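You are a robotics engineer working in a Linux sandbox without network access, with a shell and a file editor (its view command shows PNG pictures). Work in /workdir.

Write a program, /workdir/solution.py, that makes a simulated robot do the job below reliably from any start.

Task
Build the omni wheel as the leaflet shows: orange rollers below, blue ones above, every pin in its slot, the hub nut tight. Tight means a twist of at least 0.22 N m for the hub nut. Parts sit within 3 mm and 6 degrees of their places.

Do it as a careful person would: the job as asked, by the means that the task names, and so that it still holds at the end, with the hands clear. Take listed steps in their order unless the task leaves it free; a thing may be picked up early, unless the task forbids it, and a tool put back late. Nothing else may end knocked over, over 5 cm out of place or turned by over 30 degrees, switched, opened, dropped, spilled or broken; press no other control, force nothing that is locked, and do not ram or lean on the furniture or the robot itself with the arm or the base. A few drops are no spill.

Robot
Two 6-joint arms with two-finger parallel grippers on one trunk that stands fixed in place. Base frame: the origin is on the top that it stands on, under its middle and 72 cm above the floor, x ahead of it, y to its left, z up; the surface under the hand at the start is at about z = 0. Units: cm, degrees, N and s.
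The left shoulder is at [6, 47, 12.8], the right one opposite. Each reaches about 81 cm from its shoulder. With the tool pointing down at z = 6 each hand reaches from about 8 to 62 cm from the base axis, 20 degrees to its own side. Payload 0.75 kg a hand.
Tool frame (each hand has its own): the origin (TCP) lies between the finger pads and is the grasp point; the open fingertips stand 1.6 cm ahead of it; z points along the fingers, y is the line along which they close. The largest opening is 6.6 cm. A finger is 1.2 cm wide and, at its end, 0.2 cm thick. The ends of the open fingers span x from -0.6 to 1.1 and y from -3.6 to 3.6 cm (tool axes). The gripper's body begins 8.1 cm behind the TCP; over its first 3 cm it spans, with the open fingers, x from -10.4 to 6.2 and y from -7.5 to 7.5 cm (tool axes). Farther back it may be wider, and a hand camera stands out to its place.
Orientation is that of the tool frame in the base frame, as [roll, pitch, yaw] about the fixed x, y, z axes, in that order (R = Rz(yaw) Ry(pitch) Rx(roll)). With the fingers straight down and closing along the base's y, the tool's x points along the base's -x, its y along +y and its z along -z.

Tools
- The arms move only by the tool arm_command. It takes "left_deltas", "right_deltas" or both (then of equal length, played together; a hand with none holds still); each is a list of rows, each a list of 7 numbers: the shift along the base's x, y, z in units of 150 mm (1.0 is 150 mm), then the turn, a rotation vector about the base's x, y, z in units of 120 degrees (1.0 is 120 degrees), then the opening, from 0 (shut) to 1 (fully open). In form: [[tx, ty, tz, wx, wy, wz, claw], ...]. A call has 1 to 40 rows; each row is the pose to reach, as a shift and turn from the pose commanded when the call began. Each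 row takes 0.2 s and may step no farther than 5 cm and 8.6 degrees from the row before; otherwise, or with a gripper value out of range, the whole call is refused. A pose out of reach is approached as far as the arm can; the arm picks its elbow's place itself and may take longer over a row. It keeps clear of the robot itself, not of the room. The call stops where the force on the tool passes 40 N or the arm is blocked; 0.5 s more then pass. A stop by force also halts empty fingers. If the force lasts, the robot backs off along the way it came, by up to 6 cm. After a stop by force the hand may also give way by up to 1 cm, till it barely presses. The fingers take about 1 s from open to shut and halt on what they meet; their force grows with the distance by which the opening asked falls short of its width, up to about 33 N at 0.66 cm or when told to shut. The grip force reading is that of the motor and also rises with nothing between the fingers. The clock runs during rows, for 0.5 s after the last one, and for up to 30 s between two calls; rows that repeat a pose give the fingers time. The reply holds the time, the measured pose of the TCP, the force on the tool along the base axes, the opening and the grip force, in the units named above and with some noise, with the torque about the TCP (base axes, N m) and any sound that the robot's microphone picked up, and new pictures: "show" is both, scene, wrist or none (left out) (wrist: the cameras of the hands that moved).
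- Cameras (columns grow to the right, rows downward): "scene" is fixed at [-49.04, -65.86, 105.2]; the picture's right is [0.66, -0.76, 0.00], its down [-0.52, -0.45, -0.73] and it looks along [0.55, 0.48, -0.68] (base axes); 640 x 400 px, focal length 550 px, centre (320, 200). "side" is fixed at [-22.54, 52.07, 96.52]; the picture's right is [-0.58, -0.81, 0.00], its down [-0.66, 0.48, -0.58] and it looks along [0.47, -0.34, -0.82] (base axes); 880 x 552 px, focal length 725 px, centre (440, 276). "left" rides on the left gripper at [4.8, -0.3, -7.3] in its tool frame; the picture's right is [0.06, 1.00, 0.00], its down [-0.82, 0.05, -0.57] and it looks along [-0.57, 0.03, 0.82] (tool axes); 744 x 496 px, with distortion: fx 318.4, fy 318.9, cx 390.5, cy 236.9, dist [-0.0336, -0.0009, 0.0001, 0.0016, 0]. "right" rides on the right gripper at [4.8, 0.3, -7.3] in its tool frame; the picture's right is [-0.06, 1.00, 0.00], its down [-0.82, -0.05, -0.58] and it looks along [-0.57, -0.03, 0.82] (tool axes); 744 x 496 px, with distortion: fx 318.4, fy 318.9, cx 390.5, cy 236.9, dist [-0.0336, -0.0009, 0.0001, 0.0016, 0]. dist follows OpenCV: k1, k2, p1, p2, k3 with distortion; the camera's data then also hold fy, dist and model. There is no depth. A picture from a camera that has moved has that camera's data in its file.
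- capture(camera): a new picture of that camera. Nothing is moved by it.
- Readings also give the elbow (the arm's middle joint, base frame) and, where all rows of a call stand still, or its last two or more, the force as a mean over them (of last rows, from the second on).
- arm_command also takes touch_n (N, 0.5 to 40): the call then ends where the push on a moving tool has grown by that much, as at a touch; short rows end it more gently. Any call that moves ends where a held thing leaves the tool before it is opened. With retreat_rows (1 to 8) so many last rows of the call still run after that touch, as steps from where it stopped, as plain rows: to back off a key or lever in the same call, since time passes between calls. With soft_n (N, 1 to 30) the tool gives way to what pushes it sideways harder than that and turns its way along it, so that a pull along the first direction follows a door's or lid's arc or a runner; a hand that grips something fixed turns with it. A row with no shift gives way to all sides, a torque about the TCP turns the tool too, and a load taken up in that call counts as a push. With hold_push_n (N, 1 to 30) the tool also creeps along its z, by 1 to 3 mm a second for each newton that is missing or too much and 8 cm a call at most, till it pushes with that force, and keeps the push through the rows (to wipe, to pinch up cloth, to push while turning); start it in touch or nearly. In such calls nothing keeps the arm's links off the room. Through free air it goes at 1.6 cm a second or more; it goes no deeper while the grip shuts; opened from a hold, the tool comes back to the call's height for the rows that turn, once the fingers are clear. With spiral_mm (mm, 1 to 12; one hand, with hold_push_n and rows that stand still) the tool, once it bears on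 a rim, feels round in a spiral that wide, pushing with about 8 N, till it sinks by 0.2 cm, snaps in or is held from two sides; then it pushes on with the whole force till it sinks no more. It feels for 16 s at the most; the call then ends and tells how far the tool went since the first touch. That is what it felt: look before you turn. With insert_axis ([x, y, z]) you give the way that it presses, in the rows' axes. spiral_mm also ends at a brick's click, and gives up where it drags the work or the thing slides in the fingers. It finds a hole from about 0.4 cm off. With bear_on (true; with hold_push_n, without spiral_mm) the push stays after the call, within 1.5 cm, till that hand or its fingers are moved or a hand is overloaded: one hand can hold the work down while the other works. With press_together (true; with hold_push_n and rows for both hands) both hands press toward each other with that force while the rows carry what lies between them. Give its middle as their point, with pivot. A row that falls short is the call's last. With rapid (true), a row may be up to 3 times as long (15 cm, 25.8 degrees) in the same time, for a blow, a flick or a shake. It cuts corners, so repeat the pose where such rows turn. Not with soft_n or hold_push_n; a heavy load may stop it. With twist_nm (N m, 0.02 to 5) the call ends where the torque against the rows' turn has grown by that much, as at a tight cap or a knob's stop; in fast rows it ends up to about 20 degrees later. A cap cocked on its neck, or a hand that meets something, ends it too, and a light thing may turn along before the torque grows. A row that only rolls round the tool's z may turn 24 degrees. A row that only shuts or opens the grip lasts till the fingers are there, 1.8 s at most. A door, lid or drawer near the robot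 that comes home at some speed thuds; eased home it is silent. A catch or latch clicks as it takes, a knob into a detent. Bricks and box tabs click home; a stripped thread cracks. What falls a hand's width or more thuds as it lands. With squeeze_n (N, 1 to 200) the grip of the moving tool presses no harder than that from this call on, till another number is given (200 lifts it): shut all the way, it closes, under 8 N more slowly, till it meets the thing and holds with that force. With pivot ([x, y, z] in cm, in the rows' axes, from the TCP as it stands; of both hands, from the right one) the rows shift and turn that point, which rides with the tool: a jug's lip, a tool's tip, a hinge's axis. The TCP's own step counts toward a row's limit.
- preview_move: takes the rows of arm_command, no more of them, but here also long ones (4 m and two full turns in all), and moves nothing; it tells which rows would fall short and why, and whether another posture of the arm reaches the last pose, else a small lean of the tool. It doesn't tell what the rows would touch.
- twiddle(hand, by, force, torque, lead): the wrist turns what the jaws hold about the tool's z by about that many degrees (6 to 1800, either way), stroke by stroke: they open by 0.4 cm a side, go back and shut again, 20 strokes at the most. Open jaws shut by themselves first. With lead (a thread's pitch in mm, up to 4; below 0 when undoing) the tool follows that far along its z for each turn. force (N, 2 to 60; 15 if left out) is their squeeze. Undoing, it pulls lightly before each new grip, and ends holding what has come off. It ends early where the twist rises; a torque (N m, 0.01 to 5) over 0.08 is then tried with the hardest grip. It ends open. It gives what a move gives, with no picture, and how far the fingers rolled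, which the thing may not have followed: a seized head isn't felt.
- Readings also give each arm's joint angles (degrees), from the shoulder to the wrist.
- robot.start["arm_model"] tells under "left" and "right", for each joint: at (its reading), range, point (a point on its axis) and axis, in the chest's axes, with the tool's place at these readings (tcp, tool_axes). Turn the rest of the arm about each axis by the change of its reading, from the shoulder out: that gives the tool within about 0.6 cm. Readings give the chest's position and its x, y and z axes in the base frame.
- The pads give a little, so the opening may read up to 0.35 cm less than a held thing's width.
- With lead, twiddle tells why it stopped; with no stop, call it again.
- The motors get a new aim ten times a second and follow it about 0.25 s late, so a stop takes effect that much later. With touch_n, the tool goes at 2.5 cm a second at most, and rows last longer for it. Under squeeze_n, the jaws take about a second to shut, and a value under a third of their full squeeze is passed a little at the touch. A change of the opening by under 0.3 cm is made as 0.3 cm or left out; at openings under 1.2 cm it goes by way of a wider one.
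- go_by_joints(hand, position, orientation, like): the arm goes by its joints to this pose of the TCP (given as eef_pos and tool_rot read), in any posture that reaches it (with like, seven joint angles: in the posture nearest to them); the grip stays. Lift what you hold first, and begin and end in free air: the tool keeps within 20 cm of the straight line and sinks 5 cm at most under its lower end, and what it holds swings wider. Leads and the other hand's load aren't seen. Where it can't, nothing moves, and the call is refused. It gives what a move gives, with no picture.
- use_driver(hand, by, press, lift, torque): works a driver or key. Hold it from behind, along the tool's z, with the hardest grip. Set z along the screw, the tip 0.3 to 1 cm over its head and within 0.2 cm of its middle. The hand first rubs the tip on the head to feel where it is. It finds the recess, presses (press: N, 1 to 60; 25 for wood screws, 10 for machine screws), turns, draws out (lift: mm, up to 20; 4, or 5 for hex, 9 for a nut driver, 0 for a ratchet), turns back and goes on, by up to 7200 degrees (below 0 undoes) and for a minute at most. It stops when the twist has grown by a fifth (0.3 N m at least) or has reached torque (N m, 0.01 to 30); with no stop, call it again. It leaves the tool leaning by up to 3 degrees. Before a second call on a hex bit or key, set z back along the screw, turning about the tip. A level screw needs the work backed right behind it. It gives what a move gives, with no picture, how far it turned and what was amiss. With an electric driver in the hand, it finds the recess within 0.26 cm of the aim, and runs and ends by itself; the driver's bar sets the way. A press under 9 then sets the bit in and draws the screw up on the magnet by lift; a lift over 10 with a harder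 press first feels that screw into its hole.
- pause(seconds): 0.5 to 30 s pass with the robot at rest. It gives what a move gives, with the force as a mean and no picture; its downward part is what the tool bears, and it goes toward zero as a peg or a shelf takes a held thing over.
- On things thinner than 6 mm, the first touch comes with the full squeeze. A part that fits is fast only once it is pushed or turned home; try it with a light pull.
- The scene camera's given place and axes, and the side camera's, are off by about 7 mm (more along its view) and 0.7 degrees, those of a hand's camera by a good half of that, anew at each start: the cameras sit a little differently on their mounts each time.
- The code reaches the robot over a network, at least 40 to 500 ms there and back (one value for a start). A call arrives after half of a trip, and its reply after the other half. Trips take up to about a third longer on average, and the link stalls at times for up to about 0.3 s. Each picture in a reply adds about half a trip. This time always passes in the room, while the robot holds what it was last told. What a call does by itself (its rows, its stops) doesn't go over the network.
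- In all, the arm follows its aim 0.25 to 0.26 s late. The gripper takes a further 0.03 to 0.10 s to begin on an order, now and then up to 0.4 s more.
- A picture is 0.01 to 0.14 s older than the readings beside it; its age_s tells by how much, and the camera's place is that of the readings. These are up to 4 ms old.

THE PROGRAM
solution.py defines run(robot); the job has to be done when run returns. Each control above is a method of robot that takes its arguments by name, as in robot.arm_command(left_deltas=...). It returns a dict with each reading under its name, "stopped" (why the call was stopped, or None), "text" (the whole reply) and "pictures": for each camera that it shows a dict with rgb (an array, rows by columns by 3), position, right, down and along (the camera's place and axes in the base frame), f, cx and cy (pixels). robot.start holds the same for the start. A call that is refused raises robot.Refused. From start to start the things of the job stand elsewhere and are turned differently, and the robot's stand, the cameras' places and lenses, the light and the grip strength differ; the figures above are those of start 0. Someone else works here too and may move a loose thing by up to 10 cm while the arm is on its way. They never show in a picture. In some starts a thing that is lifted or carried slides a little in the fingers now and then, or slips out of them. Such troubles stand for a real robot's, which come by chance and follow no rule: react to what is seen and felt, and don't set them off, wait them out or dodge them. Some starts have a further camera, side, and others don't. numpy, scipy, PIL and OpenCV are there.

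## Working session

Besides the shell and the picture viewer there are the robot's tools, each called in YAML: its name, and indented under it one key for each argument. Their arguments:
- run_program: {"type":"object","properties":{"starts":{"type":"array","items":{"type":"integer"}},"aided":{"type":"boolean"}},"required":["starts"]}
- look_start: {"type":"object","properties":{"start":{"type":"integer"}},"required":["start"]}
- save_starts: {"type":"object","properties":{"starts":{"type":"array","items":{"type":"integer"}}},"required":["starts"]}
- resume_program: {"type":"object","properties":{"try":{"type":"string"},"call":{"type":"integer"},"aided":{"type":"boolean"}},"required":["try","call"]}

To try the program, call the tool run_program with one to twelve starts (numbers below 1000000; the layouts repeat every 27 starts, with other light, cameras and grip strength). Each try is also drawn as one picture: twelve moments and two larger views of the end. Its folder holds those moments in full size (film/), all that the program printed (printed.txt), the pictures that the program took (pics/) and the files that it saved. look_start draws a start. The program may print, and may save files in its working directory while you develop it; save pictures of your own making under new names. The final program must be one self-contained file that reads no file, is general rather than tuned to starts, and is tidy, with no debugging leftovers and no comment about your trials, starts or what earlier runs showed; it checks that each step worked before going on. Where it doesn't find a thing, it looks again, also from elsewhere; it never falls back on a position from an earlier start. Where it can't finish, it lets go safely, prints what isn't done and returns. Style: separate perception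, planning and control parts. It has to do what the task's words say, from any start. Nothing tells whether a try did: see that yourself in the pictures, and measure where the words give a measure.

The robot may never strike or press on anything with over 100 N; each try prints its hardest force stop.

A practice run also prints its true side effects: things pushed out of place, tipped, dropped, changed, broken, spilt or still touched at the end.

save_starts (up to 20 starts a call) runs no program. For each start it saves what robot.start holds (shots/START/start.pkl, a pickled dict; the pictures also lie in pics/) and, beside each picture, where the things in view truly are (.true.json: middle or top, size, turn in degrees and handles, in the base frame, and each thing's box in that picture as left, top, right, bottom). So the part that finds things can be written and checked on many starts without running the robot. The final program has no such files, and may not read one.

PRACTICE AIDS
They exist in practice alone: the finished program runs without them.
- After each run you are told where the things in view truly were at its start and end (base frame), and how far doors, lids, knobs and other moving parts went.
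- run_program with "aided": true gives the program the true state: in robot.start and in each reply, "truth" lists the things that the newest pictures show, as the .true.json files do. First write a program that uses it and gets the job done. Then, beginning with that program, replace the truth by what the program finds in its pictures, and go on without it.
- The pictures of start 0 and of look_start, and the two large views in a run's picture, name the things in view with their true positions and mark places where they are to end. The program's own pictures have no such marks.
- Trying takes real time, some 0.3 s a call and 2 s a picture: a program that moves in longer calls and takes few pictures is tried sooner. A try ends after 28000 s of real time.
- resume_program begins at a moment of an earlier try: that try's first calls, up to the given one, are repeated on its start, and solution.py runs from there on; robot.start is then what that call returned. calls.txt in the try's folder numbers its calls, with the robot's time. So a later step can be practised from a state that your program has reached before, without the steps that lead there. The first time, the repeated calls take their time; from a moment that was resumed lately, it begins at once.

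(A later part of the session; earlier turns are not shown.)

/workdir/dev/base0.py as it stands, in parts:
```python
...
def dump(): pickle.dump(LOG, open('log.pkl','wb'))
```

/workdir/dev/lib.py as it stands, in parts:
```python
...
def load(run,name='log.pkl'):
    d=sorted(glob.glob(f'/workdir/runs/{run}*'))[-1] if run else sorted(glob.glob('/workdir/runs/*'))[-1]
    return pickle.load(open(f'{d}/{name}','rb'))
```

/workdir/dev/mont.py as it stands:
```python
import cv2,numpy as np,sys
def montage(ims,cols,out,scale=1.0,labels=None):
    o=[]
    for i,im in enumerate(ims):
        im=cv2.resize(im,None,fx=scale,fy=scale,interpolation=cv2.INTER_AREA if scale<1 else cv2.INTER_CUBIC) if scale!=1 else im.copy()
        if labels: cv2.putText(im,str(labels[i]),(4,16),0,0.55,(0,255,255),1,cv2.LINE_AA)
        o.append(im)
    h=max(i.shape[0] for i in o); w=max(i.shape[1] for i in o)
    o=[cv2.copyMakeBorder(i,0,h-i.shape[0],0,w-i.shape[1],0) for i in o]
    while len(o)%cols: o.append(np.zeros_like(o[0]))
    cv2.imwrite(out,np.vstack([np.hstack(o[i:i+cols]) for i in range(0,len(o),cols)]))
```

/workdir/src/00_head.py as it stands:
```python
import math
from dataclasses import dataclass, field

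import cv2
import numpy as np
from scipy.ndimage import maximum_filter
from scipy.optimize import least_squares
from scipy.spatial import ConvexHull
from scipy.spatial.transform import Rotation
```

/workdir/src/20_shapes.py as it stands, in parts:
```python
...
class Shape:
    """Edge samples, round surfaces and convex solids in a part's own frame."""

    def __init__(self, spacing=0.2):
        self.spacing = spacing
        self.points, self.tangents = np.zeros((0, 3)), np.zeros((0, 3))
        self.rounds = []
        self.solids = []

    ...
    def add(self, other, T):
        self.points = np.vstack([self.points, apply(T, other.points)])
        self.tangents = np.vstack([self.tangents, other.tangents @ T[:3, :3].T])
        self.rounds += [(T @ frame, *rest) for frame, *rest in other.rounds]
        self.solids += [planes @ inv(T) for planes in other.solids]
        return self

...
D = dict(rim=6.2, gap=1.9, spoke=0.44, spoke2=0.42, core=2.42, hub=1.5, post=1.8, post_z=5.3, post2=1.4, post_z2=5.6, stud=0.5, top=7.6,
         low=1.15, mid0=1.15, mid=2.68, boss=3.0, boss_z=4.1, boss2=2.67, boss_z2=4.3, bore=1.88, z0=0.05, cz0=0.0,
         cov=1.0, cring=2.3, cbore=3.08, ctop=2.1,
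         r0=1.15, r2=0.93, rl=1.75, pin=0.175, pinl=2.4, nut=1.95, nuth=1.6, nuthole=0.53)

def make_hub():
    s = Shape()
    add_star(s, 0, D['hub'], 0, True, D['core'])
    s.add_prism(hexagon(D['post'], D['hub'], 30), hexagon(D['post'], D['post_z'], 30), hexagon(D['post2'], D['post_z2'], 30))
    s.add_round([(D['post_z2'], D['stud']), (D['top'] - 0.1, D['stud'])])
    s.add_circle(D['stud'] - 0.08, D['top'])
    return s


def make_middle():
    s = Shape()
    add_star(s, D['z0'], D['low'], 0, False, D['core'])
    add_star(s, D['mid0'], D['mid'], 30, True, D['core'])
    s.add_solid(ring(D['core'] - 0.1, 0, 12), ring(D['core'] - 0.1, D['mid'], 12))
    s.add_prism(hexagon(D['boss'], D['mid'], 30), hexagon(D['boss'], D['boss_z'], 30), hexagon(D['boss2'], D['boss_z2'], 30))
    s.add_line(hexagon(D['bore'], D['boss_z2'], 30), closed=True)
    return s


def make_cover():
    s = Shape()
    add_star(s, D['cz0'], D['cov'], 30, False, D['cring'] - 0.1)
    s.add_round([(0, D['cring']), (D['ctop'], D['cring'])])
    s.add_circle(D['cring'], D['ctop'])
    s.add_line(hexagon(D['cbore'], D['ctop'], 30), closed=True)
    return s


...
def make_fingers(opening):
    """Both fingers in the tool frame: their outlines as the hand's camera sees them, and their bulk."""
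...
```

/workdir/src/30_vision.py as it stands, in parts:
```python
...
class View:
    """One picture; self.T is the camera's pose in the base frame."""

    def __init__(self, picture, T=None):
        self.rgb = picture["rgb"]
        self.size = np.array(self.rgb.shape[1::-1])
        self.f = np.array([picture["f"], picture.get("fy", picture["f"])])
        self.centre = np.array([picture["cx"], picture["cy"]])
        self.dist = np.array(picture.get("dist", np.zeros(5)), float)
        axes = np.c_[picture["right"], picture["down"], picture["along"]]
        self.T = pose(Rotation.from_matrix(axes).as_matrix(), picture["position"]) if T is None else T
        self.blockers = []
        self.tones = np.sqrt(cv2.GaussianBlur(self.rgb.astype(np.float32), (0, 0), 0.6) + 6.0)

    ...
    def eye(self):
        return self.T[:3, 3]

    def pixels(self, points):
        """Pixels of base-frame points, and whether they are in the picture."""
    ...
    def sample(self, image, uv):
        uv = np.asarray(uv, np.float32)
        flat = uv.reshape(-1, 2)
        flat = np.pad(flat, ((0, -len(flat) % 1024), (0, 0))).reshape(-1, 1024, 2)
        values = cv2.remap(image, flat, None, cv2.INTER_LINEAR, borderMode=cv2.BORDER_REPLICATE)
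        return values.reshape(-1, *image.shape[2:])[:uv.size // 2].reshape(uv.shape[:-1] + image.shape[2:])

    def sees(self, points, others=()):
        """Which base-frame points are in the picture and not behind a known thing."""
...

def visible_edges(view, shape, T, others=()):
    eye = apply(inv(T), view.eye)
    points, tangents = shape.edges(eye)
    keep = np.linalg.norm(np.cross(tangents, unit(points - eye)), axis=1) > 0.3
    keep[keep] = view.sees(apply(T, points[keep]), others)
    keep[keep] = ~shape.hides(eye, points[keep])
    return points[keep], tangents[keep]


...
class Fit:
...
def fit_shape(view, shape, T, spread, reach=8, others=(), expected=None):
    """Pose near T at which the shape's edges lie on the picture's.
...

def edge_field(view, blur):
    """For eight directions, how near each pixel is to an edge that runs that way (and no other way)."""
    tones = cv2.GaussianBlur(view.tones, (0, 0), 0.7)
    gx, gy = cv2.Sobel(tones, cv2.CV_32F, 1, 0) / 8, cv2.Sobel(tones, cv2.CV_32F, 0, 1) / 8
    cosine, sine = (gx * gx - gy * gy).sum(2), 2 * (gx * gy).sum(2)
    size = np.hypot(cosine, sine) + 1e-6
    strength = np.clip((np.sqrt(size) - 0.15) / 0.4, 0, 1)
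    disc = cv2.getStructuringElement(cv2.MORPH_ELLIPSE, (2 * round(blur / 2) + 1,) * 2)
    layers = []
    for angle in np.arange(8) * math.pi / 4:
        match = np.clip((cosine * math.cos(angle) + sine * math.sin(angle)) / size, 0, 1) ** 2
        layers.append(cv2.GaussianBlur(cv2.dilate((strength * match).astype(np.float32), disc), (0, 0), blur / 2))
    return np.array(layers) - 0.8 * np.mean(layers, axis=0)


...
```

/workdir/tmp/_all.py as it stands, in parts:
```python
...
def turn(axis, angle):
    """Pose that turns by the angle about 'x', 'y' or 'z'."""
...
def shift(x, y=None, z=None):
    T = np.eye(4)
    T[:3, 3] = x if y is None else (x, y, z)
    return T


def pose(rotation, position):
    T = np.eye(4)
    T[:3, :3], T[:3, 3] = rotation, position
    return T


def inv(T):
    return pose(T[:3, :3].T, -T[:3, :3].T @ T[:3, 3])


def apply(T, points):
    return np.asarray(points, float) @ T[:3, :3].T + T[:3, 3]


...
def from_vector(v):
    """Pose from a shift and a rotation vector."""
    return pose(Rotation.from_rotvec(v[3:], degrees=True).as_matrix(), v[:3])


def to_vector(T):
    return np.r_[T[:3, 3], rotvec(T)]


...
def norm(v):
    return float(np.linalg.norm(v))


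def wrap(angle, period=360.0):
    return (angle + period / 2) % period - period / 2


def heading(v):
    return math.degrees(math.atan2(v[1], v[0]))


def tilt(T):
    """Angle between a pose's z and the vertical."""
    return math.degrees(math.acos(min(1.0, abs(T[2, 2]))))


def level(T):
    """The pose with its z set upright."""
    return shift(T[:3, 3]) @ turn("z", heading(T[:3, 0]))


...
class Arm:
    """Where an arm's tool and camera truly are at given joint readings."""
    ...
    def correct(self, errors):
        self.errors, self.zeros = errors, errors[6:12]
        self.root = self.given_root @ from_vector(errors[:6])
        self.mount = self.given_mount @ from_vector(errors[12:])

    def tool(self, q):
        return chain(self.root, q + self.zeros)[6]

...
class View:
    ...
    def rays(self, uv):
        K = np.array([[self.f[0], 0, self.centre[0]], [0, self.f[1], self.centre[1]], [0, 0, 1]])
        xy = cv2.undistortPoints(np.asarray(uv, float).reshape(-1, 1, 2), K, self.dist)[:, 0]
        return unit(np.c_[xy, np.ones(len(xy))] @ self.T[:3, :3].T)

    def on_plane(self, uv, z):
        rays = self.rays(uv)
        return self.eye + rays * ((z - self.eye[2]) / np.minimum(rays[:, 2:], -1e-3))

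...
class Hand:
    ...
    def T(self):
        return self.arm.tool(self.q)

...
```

View /workdir/tmp/a.jpg

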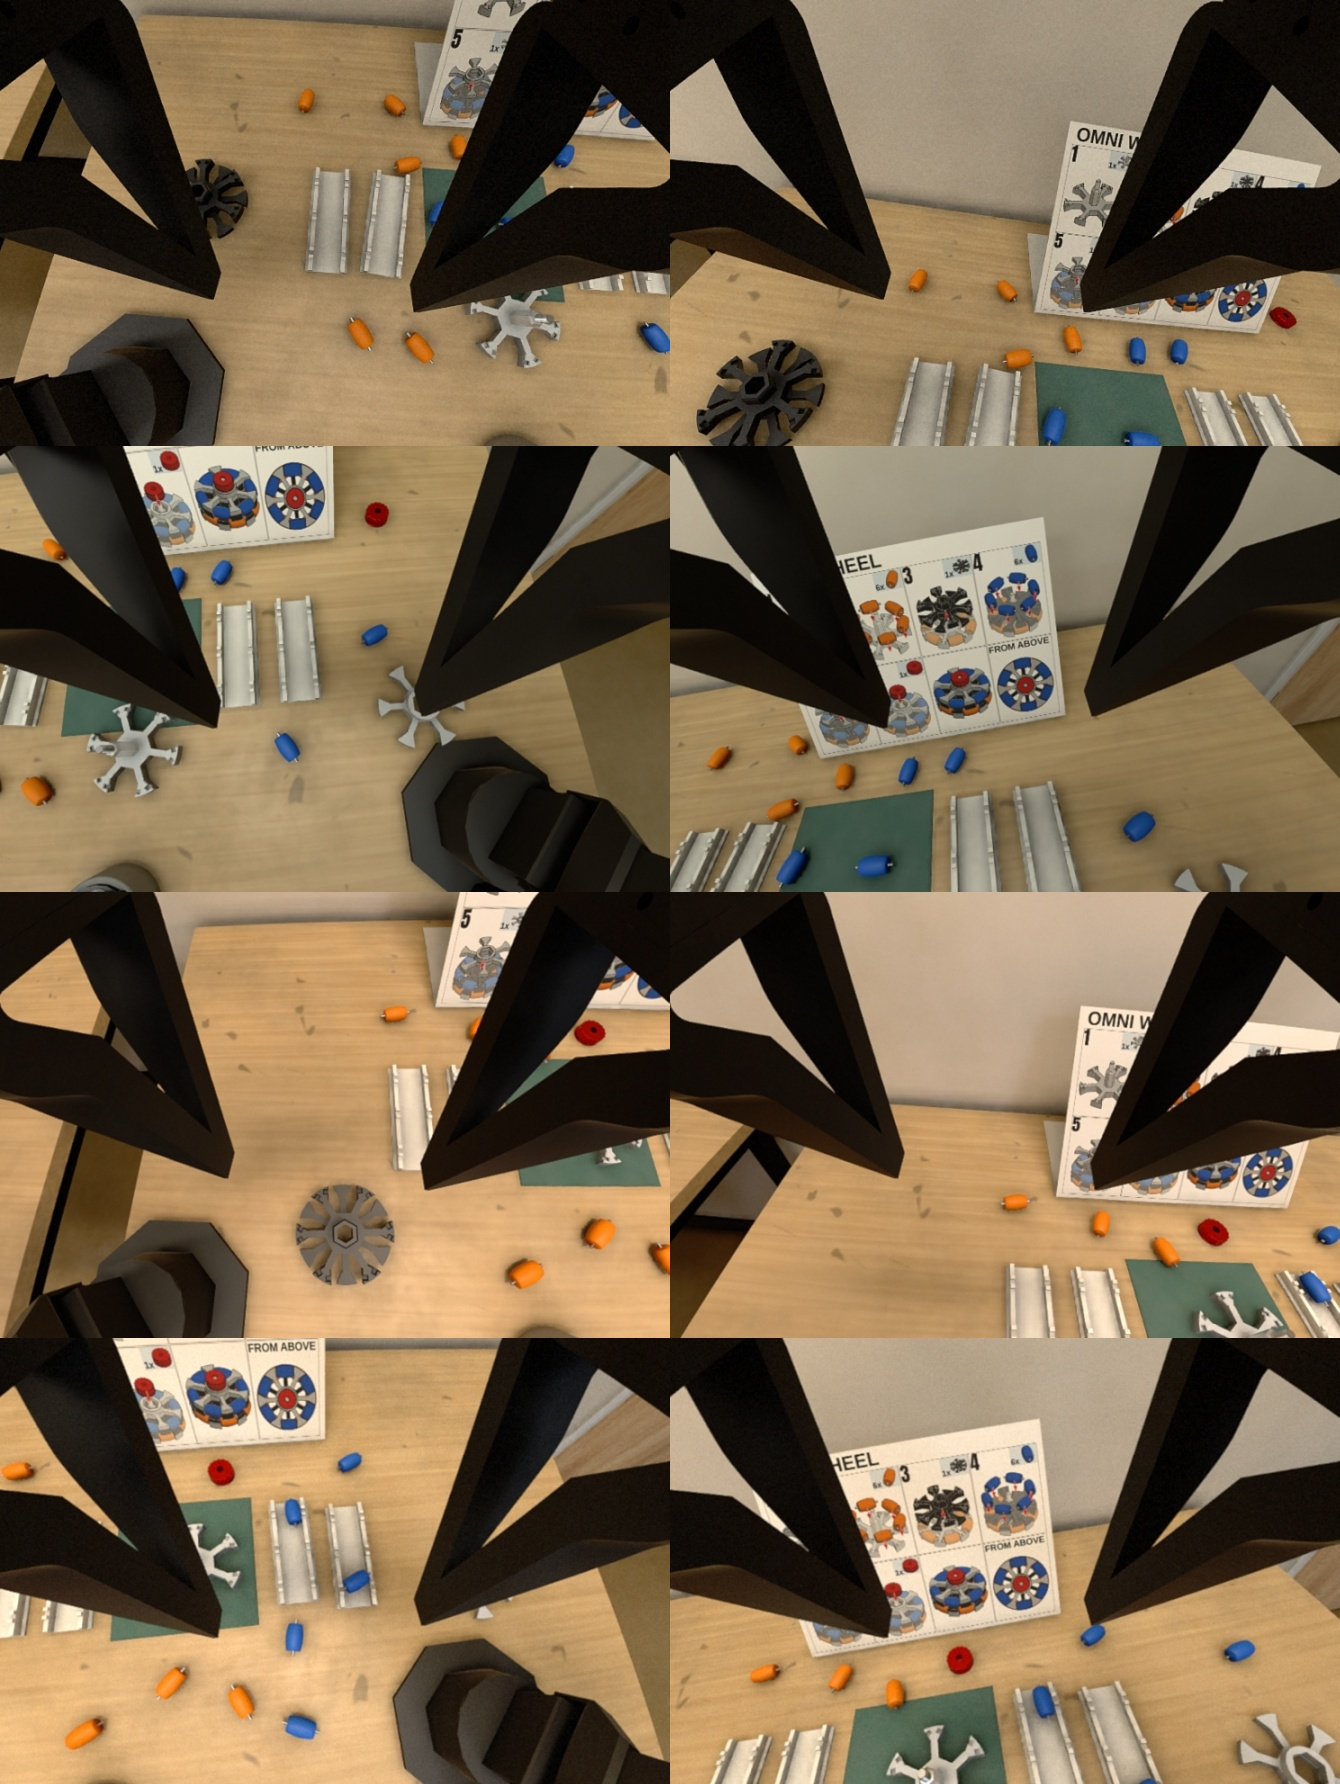

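```bash
cd /workdir && python3 - <<'EOF'
s=open('src/30_vision.py').read()
s=s[:s.index('def edge_field')]
s+='''def flattened(view, frame, low, high, scale, others=()):
    """The picture's tones on a rectangle of the frame's xy-plane, and where that plane is in sight."""
    x, y = (np.arange(a, b, 1 / scale) for a, b in zip(low, high))
    grid = apply(frame, np.stack(np.meshgrid(x, y, [0.0]), -1).reshape(-1, 3))
    tones = view.sample(view.tones, view.pixels(grid)[0]).reshape(len(y), len(x), 3)
    return tones, view.sees(grid, others).reshape(len(y), len(x))


def likely_poses(view, shape, frame, low, high, yaws, count, others=(), scale=5.0, slack=0.2):
    """Poses on a rectangle of the frame's xy-plane at which the edges of the shape's face suit the picture best."""
    tones, seen = flattened(view, frame @ shift(0, 0, shape.face), low, high, scale, others)
    gx, gy = cv2.Sobel(tones, cv2.CV_32F, 1, 0) / 8, cv2.Sobel(tones, cv2.CV_32F, 0, 1) / 8
    doubled = np.dstack([(gx * gx - gy * gy).sum(2), 2 * (gx * gy).sum(2)])
    size = np.linalg.norm(doubled, axis=2, keepdims=True) + 1e-6
    doubled *= np.clip((np.sqrt(size) - 0.1) / 0.5, 0, 1) / size * minimum_filter(seen, 5)[..., None]
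    doubled = cv2.GaussianBlur(doubled, (0, 0), slack * scale)
    on_face = (np.abs(shape.points[:, 2] - shape.face) < 0.05) & (np.abs(shape.tangents[:, 2]) < 0.1)
    half = math.ceil(np.linalg.norm(shape.points[on_face, :2], axis=1).max() * scale) + 1
    scores = []
    for yaw in yaws:
        u, v = np.round(apply(turn("z", yaw), shape.points[on_face])[:, :2] * scale + half).astype(int).T
        angle = 2 * np.arctan2(*apply(turn("z", yaw + 90), shape.tangents[on_face]).T[1::-1])
        pattern = np.zeros((2, 2 * half + 1, 2 * half + 1), np.float32)
        np.add.at(pattern[0], (v, u), np.cos(angle))
        np.add.at(pattern[1], (v, u), np.sin(angle))
        scores.append(sum(cv2.filter2D(doubled[..., k], -1, pattern[k], borderType=cv2.BORDER_CONSTANT)
                          for k in (0, 1)) / len(u))
    best, best_yaw = np.max(scores, 0), np.argmax(scores, 0)
    peaks = np.argwhere((best == maximum_filter(best, round(1.5 * scale))) & (best > 0.05))
    return [(best[v, u], frame @ shift(low[0] + u / scale, low[1] + v / scale, 0) @ turn("z", yaws[best_yaw[v, u]]))
            for v, u in sorted(peaks, key=lambda p: -best[tuple(p)])[:count]]


def home_in(view, shape, T, spread, others=(), slack=0.7):
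    """Fit from a guess whose edges may be off by the slack (cm)."""
    reach = round(np.clip(slack * view.f[0] / norm(T[:3, 3] - view.eye), 5, 20))
    rough = fit_shape(view, shape, T, spread, reach, others)
    return fit_shape(view, shape, rough.T, spread, max(4, reach // 2), others, expected=T)
'''
s=s.replace('''    def __init__(self, picture, T=None):
''','''    def __init__(self, picture):
''').replace('''picture["position"]) if T is None else T
''','''picture["position"])
''')
s=s.replace('''def visible_edges(''','''class HandView(View):
    """A picture of a hand's camera, placed by what is known of the arm."""

    def __init__(self, picture, arm, q, opening):
        super().__init__(picture)
        self.arm, self.q, self.fingers = arm, q, make_fingers(opening)
        self.place()

    def place(self):
        self.tool = self.arm.tool(self.q)
        self.T = self.tool @ self.arm.mount
        self.blockers = [(self.fingers, self.tool)]


def visible_edges(''')
open('src/30_vision.py','w').write(s)
s=open('src/00_head.py').read()
s=s.replace("import maximum_filter","import maximum_filter, minimum_filter")
open('src/00_head.py','w').write(s)
s=open('src/20_shapes.py').read()
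s=s.replace('''    def __init__(self, spacing=0.2):
        self.spacing = spacing
''','''    def __init__(self, spacing=0.2, face=0.0):
        self.spacing = spacing
        self.face = face   # height of the flat face whose outline tells the part best
''')
s=s.replace("def make_hub():\n    s = Shape()","def make_hub():\n    s = Shape(face=D['hub'])").replace("def make_middle():\n    s = Shape()","def make_middle():\n    s = Shape(face=D['mid'])").replace("def make_cover():\n    s = Shape()","def make_cover():\n    s = Shape(face=D['cov'])")
open('src/20_shapes.py','w').write(s)
EOF
cat > src/35_calib.py <<'EOF'
# ============================================================================
# Perception, part 2: calibration of the arms and their cameras
# ============================================================================

def find_mount(view):
    """The camera's pose in the tool frame, from where the fingers show in its picture; None if they don't."""
    in_camera = Shape().add(view.fingers, inv(view.arm.mount))
    bare = copy.copy(view)
    bare.T, bare.blockers, in_camera.solids = np.eye(4), [], []
    best = Fit(np.eye(4), 0.0, 0)
    for guess in np.random.default_rng(0).normal(size=(60, 3)) * 0.45:
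        fit = fit_shape(bare, in_camera, shift(guess), [1, 1, 1, 0.5, 0.5, 0.5], 16, expected=np.eye(4))
        best = max(best, fit, key=lambda f: f.support)
        if best.support > 0.93:
            break
    return view.arm.mount @ inv(best.T) if best.support > 0.7 else None


@dataclass
class Sighting:
    """A part that lies still, as one view has measured it."""
    view: HandView
    part: str
    in_camera: np.ndarray


def calibrate(arms, mounts, sightings, parts):
    """Corrects the arms so that all sightings of a part agree and the parts lie flat.

    mounts holds what the fingers told, and parts each part's rough pose and the doubt in its height
    and tilt. Returns the parts' poses and each sighting's misfit, in standard deviations.
    """
    names = list(parts)

    def unpack(x):
        for k, arm in enumerate(arms):
            arm.correct(x[18 * k:18 * k + 18])
        return {name: parts[name][0] @ from_vector(v) for name, v in zip(names, x[18 * len(arms):].reshape(-1, 6))}

    def misfit(sighting, poses):
        arm = sighting.view.arm
        v = to_vector(inv(poses[sighting.part]) @ arm.tool(sighting.view.q) @ arm.mount @ sighting.in_camera)
        v[5] = wrap(v[5], 60)
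        far = max(1.0, norm(sighting.in_camera[:3, 3]) / 24)
        return v / np.r_[[0.04 * far ** 2] * 3, 0.25 * far, 0.25 * far, 0.12 * far]

    def residuals(x):
        poses = unpack(x)
        out = [np.arcsinh(misfit(sighting, poses) / 2) * 2 for sighting in sightings]
        for arm, mount in zip(arms, mounts):
            out += [arm.errors / Arm.DOUBT, to_vector(arm.mount @ inv(mount)) / (0.06, 0.05, 0.08, 0.6, 0.6, 0.3)]
        out += [v / (5, 5, *parts[name][1], 10) for name, v in zip(names, x[18 * len(arms):].reshape(-1, 6))]
        return np.concatenate(out)

    start = np.r_[np.concatenate([arm.errors for arm in arms]), np.zeros(6 * len(names))]
    poses = unpack(least_squares(residuals, start, method="lm", xtol=1e-4, ftol=1e-4).x)
    return poses, [float(np.abs(misfit(sighting, poses)).max()) for sighting in sightings]
EOF
sed -i 's/^import math$/import copy\nimport math/' src/00_head.py
cat >> dev/lib.py <<'EOF'
def load8(run):
    d=pickle.load(open(f'/workdir/runs/{run}/log.pkl','rb')); arms={}; V=[]
    for l in d['log']:
        if l['name']=='scene': v=View(l['pic'])
        else:
            arms.setdefault(l['side'],Arm(l['side'],l['shoulder'],l['mount'])); v=HandView(l['pic'],arms[l['side']],l['q'],l['opening'])
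        v.name=l['name']; V.append(v)
    return arms,V,d['truth']
def tpose(t): return shift(*t['centre'][:2],t['foot_top_z'][0])@turn('z',t['yaw'])
EOF
cat > dev/t12.py <<'EOF'
from lib import *
SH={'wheel hub':make_hub(),'middle plate':make_middle(),'cover plate':make_cover()}
OUT={}
for run in sorted(os.path.basename(r) for r in glob.glob('/workdir/runs/008*')):
    arms,V,truth=load8(run); t0=time.time()
    mounts=[find_mount(v) for v in V if v.name=='start']
    for a,m in zip(arms.values(),mounts): a.correct(np.r_[np.zeros(12),to_vector(inv(a.given_mount)@m)])
    tt={t['name']:tpose(t) for t in truth}; S=[]; t1=time.time()
    for v in V:
        if v.name in('start','scene'): continue
        v.place()
        for n,sh in SH.items():
            T0=tt[n]
            if not v.sees(T0[None,:3,3])[0] or norm(T0[:3,3]-v.eye)>60: continue
            c=likely_poses(v,sh,shift(0,0,T0[2,3]),T0[:2,3]-14,T0[:2,3]+14,np.arange(0,60,5),2)
            F=[home_in(v,sh,T,[1,1,1.5,5,5,5]) for _,T in c]
            if not F: continue
            f=max(F,key=lambda f:f.support); f=fit_shape(v,sh,f.T,[2,2,2,9,9,9],4); e=to_vector(inv(T0)@f.T); e[5]=wrap(e[5],60)
            if run in('008_start13',): print(v.arm.side,v.name,n,[round(float(s),2) for s,_ in c],[round(g.support,2) for g in F],f.count,e)
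            if f.support>.55 and f.count>250: S.append(Sighting(v,n,inv(v.T)@f.T))
    t2=time.time()
    parts={n:(level(shift(0,0,tt[n][2,3])@shift(*(s.view.T@s.in_camera)[:2,3],0)@turn('z',heading((s.view.T@s.in_camera)[:3,0]))),(0.12,1,1) if n=='wheel hub' else (0.05,.2,.2)) for s in S for n in [s.part]}
    P,m=calibrate(list(arms.values()),mounts,S,parts)
    print(run,len(S),'t',round(t1-t0,1),round(t2-t1,1),round(time.time()-t2,1),'misfit',np.round(m,1))
    for n in P: e=to_vector(inv(tt[n])@P[n]); e[5]=wrap(e[5],60); print('    ',n,e)
    print('     mount vs fingers',[to_vector(a.mount@inv(m)) for a,m in zip(arms.values(),mounts)])
    OUT[run]=[a.errors for a in arms.values()]
pickle.dump(OUT,open('/workdir/tmp/cal008.pkl','wb'))
EOF
python3 dev/t12.py
```

```text
008_start1 14 t 0.0 2.1 1.2 misfit [ 1.   0.7  0.5  0.5  0.7  0.6  0.8  0.4  0.8 17.1  1.1  0.7  0.7  0.6]
     wheel hub [ 0.39  0.04  0.15 -0.48 -1.31 -0.26]
     middle plate [-0.54  0.2  -0.01 -0.08  0.03 -0.4 ]
     cover plate [ 0.27  0.01 -0.01 -0.13 -0.   -0.82]
     mount vs fingers [array([ 0.04, -0.  ,  0.01,  0.06, -0.06,  0.07]), array([ 0.06, -0.  ,  0.03, -0.13, -0.5 , -0.06])]
008_start11 14 t 0.1 2.0 0.8 misfit [1.7 0.9 0.9 1.  0.8 1.7 0.5 1.1 0.5 0.6 0.8 0.5 0.6 0.6]
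     middle plate [ 0.07  0.45 -0.05  0.18 -0.01 -0.21]
     wheel hub [-0.14  0.05  0.15  0.02 -0.06 -0.88]
     cover plate [-0.48  0.38 -0.    0.03 -0.01 -0.48]
     mount vs fingers [array([ 0.04, -0.  ,  0.01,  0.1 , -0.3 ,  0.14]), array([ 0.03,  0.  ,  0.  , -0.14, -0.12, -0.02])]
008_start12 13 t 0.3 1.8 0.9 misfit [1.6 0.7 1.3 0.5 0.6 0.9 1.  0.8 1.1 0.9 0.7 0.5 0.6]
     middle plate [ 0.91  0.78 -0.03  0.   -0.14  1.59]
     wheel hub [-0.03  0.75  0.1   0.03 -0.02  1.38]
     cover plate [ 1.19  0.42 -0.   -0.01 -0.04  1.67]
     mount vs fingers [array([ 0.04,  0.01,  0.01,  0.13, -0.21, -0.1 ]), array([ 0.04,  0.  ,  0.03, -0.05, -0.43,  0.13])]
left survey middle plate [0.55, 0.17] [0.7, 0.17] 1132 [ 1.17 -1.48  0.09 -3.33  1.43  1.86]
left hub wheel hub [0.65, 0.17] [0.72, 0.17] 771 [ 0.3  -0.81 -0.37 -3.47  0.9   1.27]
left hub wheel hub [0.51, 0.2] [0.72, 0.15] 793 [ 0.46 -0.53  1.02 -3.55  1.96  2.05]
left hub cover plate [0.31, 0.2] [0.84, 0.31] 676 [-0.   -1.33  2.31 -0.    3.42  2.57]
left hub wheel hub [0.64, 0.17] [0.73, 0.17] 802 [ 0.17 -0.98 -0.15 -3.49  1.62  1.56]
left hub cover plate [0.35, 0.23] [0.82, 0.42] 610 [-0.2  -0.58  1.15 -0.41  2.99  2.22]
left hub wheel hub [0.58, 0.21] [0.81, 0.15] 688 [ 0.34 -0.73  0.6  -4.64  2.19  2.37]
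right survey wheel hub [0.21, 0.14] [0.68, 0.16] 251 [-2.22 -0.62 -0.25  9.42  4.28  3.08]
right survey wheel hub [0.31, 0.18] [0.7, 0.22] 339 [ 0.05 -0.57  0.02 -0.03 -0.6   3.81]
right hub wheel hub [0.63, 0.18] [0.69, 0.2] 784 [ 0.01 -0.29 -0.23 -2.24 -1.43  3.11]
right hub middle plate [0.19, 0.15] [0.75, 0.25] 571 [ 0.56 -2.42 -2.03 -2.4  -0.7   3.16]
right hub wheel hub [0.59, 0.2] [0.72, 0.17] 766 [-0.34  0.06  0.15  1.79 -1.26  3.  ]
right hub wheel hub [0.63, 0.19] [0.75, 0.18] 767 [-0.3  -0.26 -0.21 -1.63  0.8   3.35]
right hub wheel hub [0.62, 0.2] [0.78, 0.18] 666 [-0.17  0.17  0.11  0.72 -2.36  3.01]
008_start13 14 t 0.0 1.8 1.0 misfit [ 1.1  0.7  0.6  0.3  1.3  0.4  0.6 11.5  0.9  0.8  1.3  0.4  0.6  0.4]
     middle plate [-0.31 -0.32 -0.04 -0.02  0.12  0.12]
     wheel hub [-0.26 -0.2   0.14  0.1  -0.14  0.01]
     cover plate [ 0.09  0.15 -0.    0.02 -0.03  0.49]
     mount vs fingers [array([ 0.05, -0.01,  0.  ,  0.22, -0.32,  0.04]), array([ 0.05, -0.01,  0.03, -0.09, -0.38, -0.04])]
008_start17 15 t 0.0 2.0 1.0 misfit [1.4 0.5 0.9 0.5 0.7 0.5 0.5 0.7 0.4 0.9 0.7 0.7 0.7 0.7 0.6]
     middle plate [ 0.04 -0.13 -0.03  0.16  0.05 -0.83]
     wheel hub [ 0.33 -0.44  0.1   0.01 -0.1  -0.52]
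     cover plate [-0.98  0.2  -0.01 -0.02  0.04 -0.32]
     mount vs fingers [array([ 0.06,  0.01, -0.  ,  0.17, -0.21, -0.  ]), array([ 0.04, -0.01,  0.02, -0.21, -0.31, -0.02])]
008_start24 13 t 0.0 1.6 0.9 misfit [0.7 0.3 0.4 0.5 0.8 0.4 8.1 0.4 0.8 0.6 0.7 0.5 0.5]
     wheel hub [-0.22 -0.48  0.04 -0.   -0.11  0.09]
     cover plate [ 0.1  -0.16 -0.   -0.17 -0.14 -0.1 ]
     middle plate [ 0.8   0.24 -0.01 -0.   -0.02  0.19]
     mount vs fingers [array([ 0.03,  0.  , -0.01,  0.18, -0.12, -0.06]), array([ 0.05,  0.01,  0.05, -0.1 , -0.33, -0.05])]
008_start4 13 t 0.0 1.6 0.8 misfit [0.6 1.2 0.4 0.2 0.3 0.7 0.5 0.7 0.5 0.4 0.2 0.9 0.5]
     wheel hub [-0.14  0.09  0.13  1.15 -1.26  0.45]
     middle plate [-0.02  0.17 -0.01  0.01 -0.01  0.14]
     cover plate [ 0.21  0.12 -0.01 -0.03 -0.03  0.15]
     mount vs fingers [array([ 0.02,  0.02,  0.06,  0.17, -0.44,  0.05]), array([ 0.02,  0.  ,  0.02, -0.28, -0.26, -0.06])]
008_start9 15 t 0.0 1.8 1.1 misfit [1.  1.1 0.7 1.2 0.6 0.8 0.6 0.7 0.8 1.9 0.7 0.6 0.4 3.7 0.5]
     wheel hub [ 0.11  0.22  0.14  0.16 -1.4   0.43]
     middle plate [-0.05 -0.31 -0.01  0.   -0.05  0.02]
     cover plate [-0.07  0.41 -0.01 -0.14 -0.07  0.68]
     mount vs fingers [array([ 0.05, -0.01,  0.05,  0.06, -0.47,  0.  ]), array([ 0.01, -0.  ,  0.03, -0.21, -0.36, -0.09])]
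```

```bash
cd /workdir && cat >> dev/lib.py <<'EOF'
def cal8(run):
    arms,V,truth=load8(run)
    for a,e in zip(arms.values(),pickle.load(open('/workdir/tmp/cal008.pkl','rb'))[run]): a.correct(e)
    for v in V:
        if v.name!='scene': v.place()
    return arms,V,truth
def flat_img(v,frame,low,high,scale):
    x,y=(np.arange(a,b,1/scale) for a,b in zip(low,high)); g=apply(frame,np.stack(np.meshgrid(x,y,[0.]),-1).reshape(-1,3))
    im=v.sample(v.rgb,v.pixels(g)[0]).reshape(len(y),len(x),3)[...,::-1].copy(); return im
EOF
cat > dev/t13.py <<'EOF'
from lib import *
arms,V,truth=cal8('008_start13'); S=[v for v in V if v.name=='survey']
def px(x,y,col,row): return (743-(x-670*col)/.9, 495-(y-446*row)/.9)
l,r=S[1],S[3]
for v,name,p in ((r,'br',px(1060,1613,1,3)),(r,'bl',px(812,1655,1,3)),(l,'bl',px(1056,1196,1,2)),(l,'br',px(1287,1207,1,2))): print(name,v.on_plane([p],0.2))
for v,p,y in ((r,px(1040,1420,1,3),-27.3),(l,px(1081,1007,1,2),8)):
    d=v.rays([p])[0]
    for lean in (25,30,35):
        n=np.array([math.cos(math.radians(lean)),0,-math.sin(math.radians(lean))]); t=n@((51.3,0,0.2)-v.eye)/(n@d); print(lean,v.eye+t*d)
ims=[]
for v in (l,r):
    F=shift(51.3,0,0.2)@turn('y',30)@pose(np.c_[(0,-1,0),(0,0,-1),(1,0,0)],(0,0,0))
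    im=flat_img(v,F,(-14,-30),(34,3),20)
    for x in range(-10,34,10): cv2.line(im,((x+14)*20,0),((x+14)*20,15),(0,0,255),2)
    for y in range(-30,3,5): cv2.line(im,(0,(y+30)*20),(15,(y+30)*20),(0,0,255),2)
    ims.append(im)
montage(ims,2,'/workdir/tmp/a.jpg',1.0)
EOF
python3 dev/t13.py
```

```text
br [[ 51.93 -32.95   0.2 ]]
bl [[52.09  9.68  0.2 ]]
bl [[51.77  8.95  0.2 ]]
br [[ 52.08 -33.49   0.2 ]]
25 [ 63.97 -32.18  27.37]
30 [ 66.49 -32.88  26.51]
35 [ 69.11 -33.59  25.63]
25 [63.95  9.79 27.34]
30 [66.47  9.02 26.47]
35 [69.06  8.23 25.57]
```

View /workdir/tmp/a.jpg

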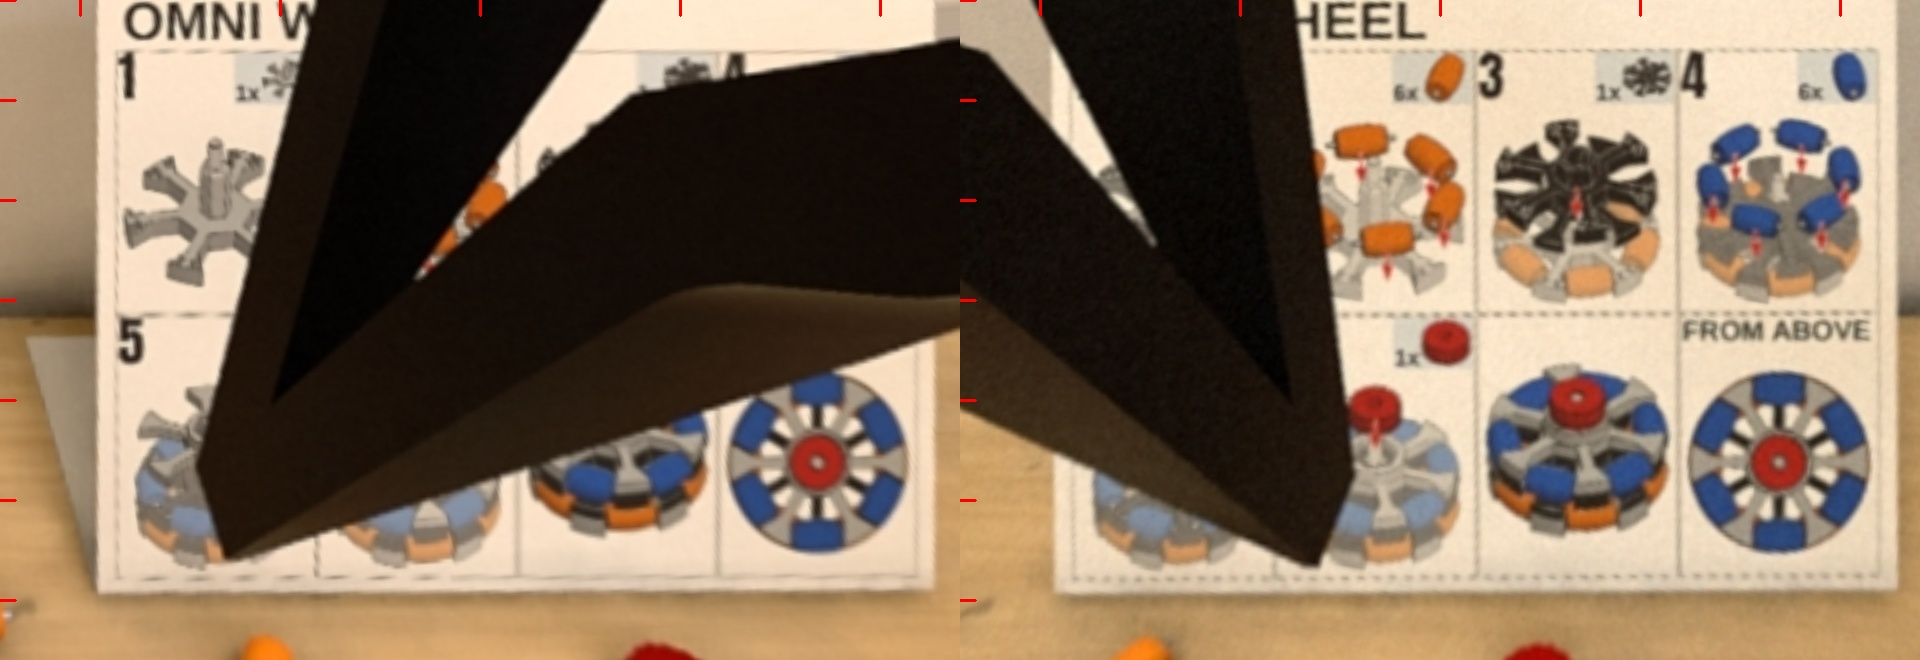

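```bash
cd /workdir && cat > dev/t13.py <<'EOF'
from lib import *
ims=[]
arms,V,truth=cal8('008_start13')
for v in V:
    if v.name=='hub' and v.arm.side=='right':
        im=flat_img(v,shift(0,0,1.5),(20,-38),(42,-21),40); print(v.eye)
        for x in range(20,42): cv2.line(im,((x-20)*40,0),((x-20)*40,20 if x%5==0 else 8),(0,0,255),1)
        for y in range(-38,-21): cv2.line(im,(0,(y+38)*40),(20 if y%5==0 else 8,(y+38)*40),(0,0,255),1)
        ims.append(im)
montage(ims,2,'/workdir/tmp/a.jpg',1.0)
ims=[]
for s in (9,12,6,26):
    st=pickle.load(open(f'/workdir/shots/{s}/start.pkl','rb')); v=View(st['pictures']['scene'])
    F=pose(np.c_[(1,0,0),(0,0,-1),(0,1,0)],(0,0,0)); im=flat_img(v,F,(-40,-80),(15,5),6)
    for x in range(-40,15,10): cv2.line(im,((x+40)*6,0),((x+40)*6,510),(0,0,255),1)
    for y in range(-80,5,10): cv2.line(im,(0,(y+80)*6),(330,(y+80)*6),(0,0,255),1)
    ims.append(im)
montage(ims,4,'/workdir/tmp/b.jpg',1.0)
EOF
python3 dev/t13.py
```

```text
[ 20.35 -16.04  24.43]
[ 27.6  -23.17  25.  ]
[21.54 -8.64 24.52]
[ 26.13 -16.56  24.72]
```

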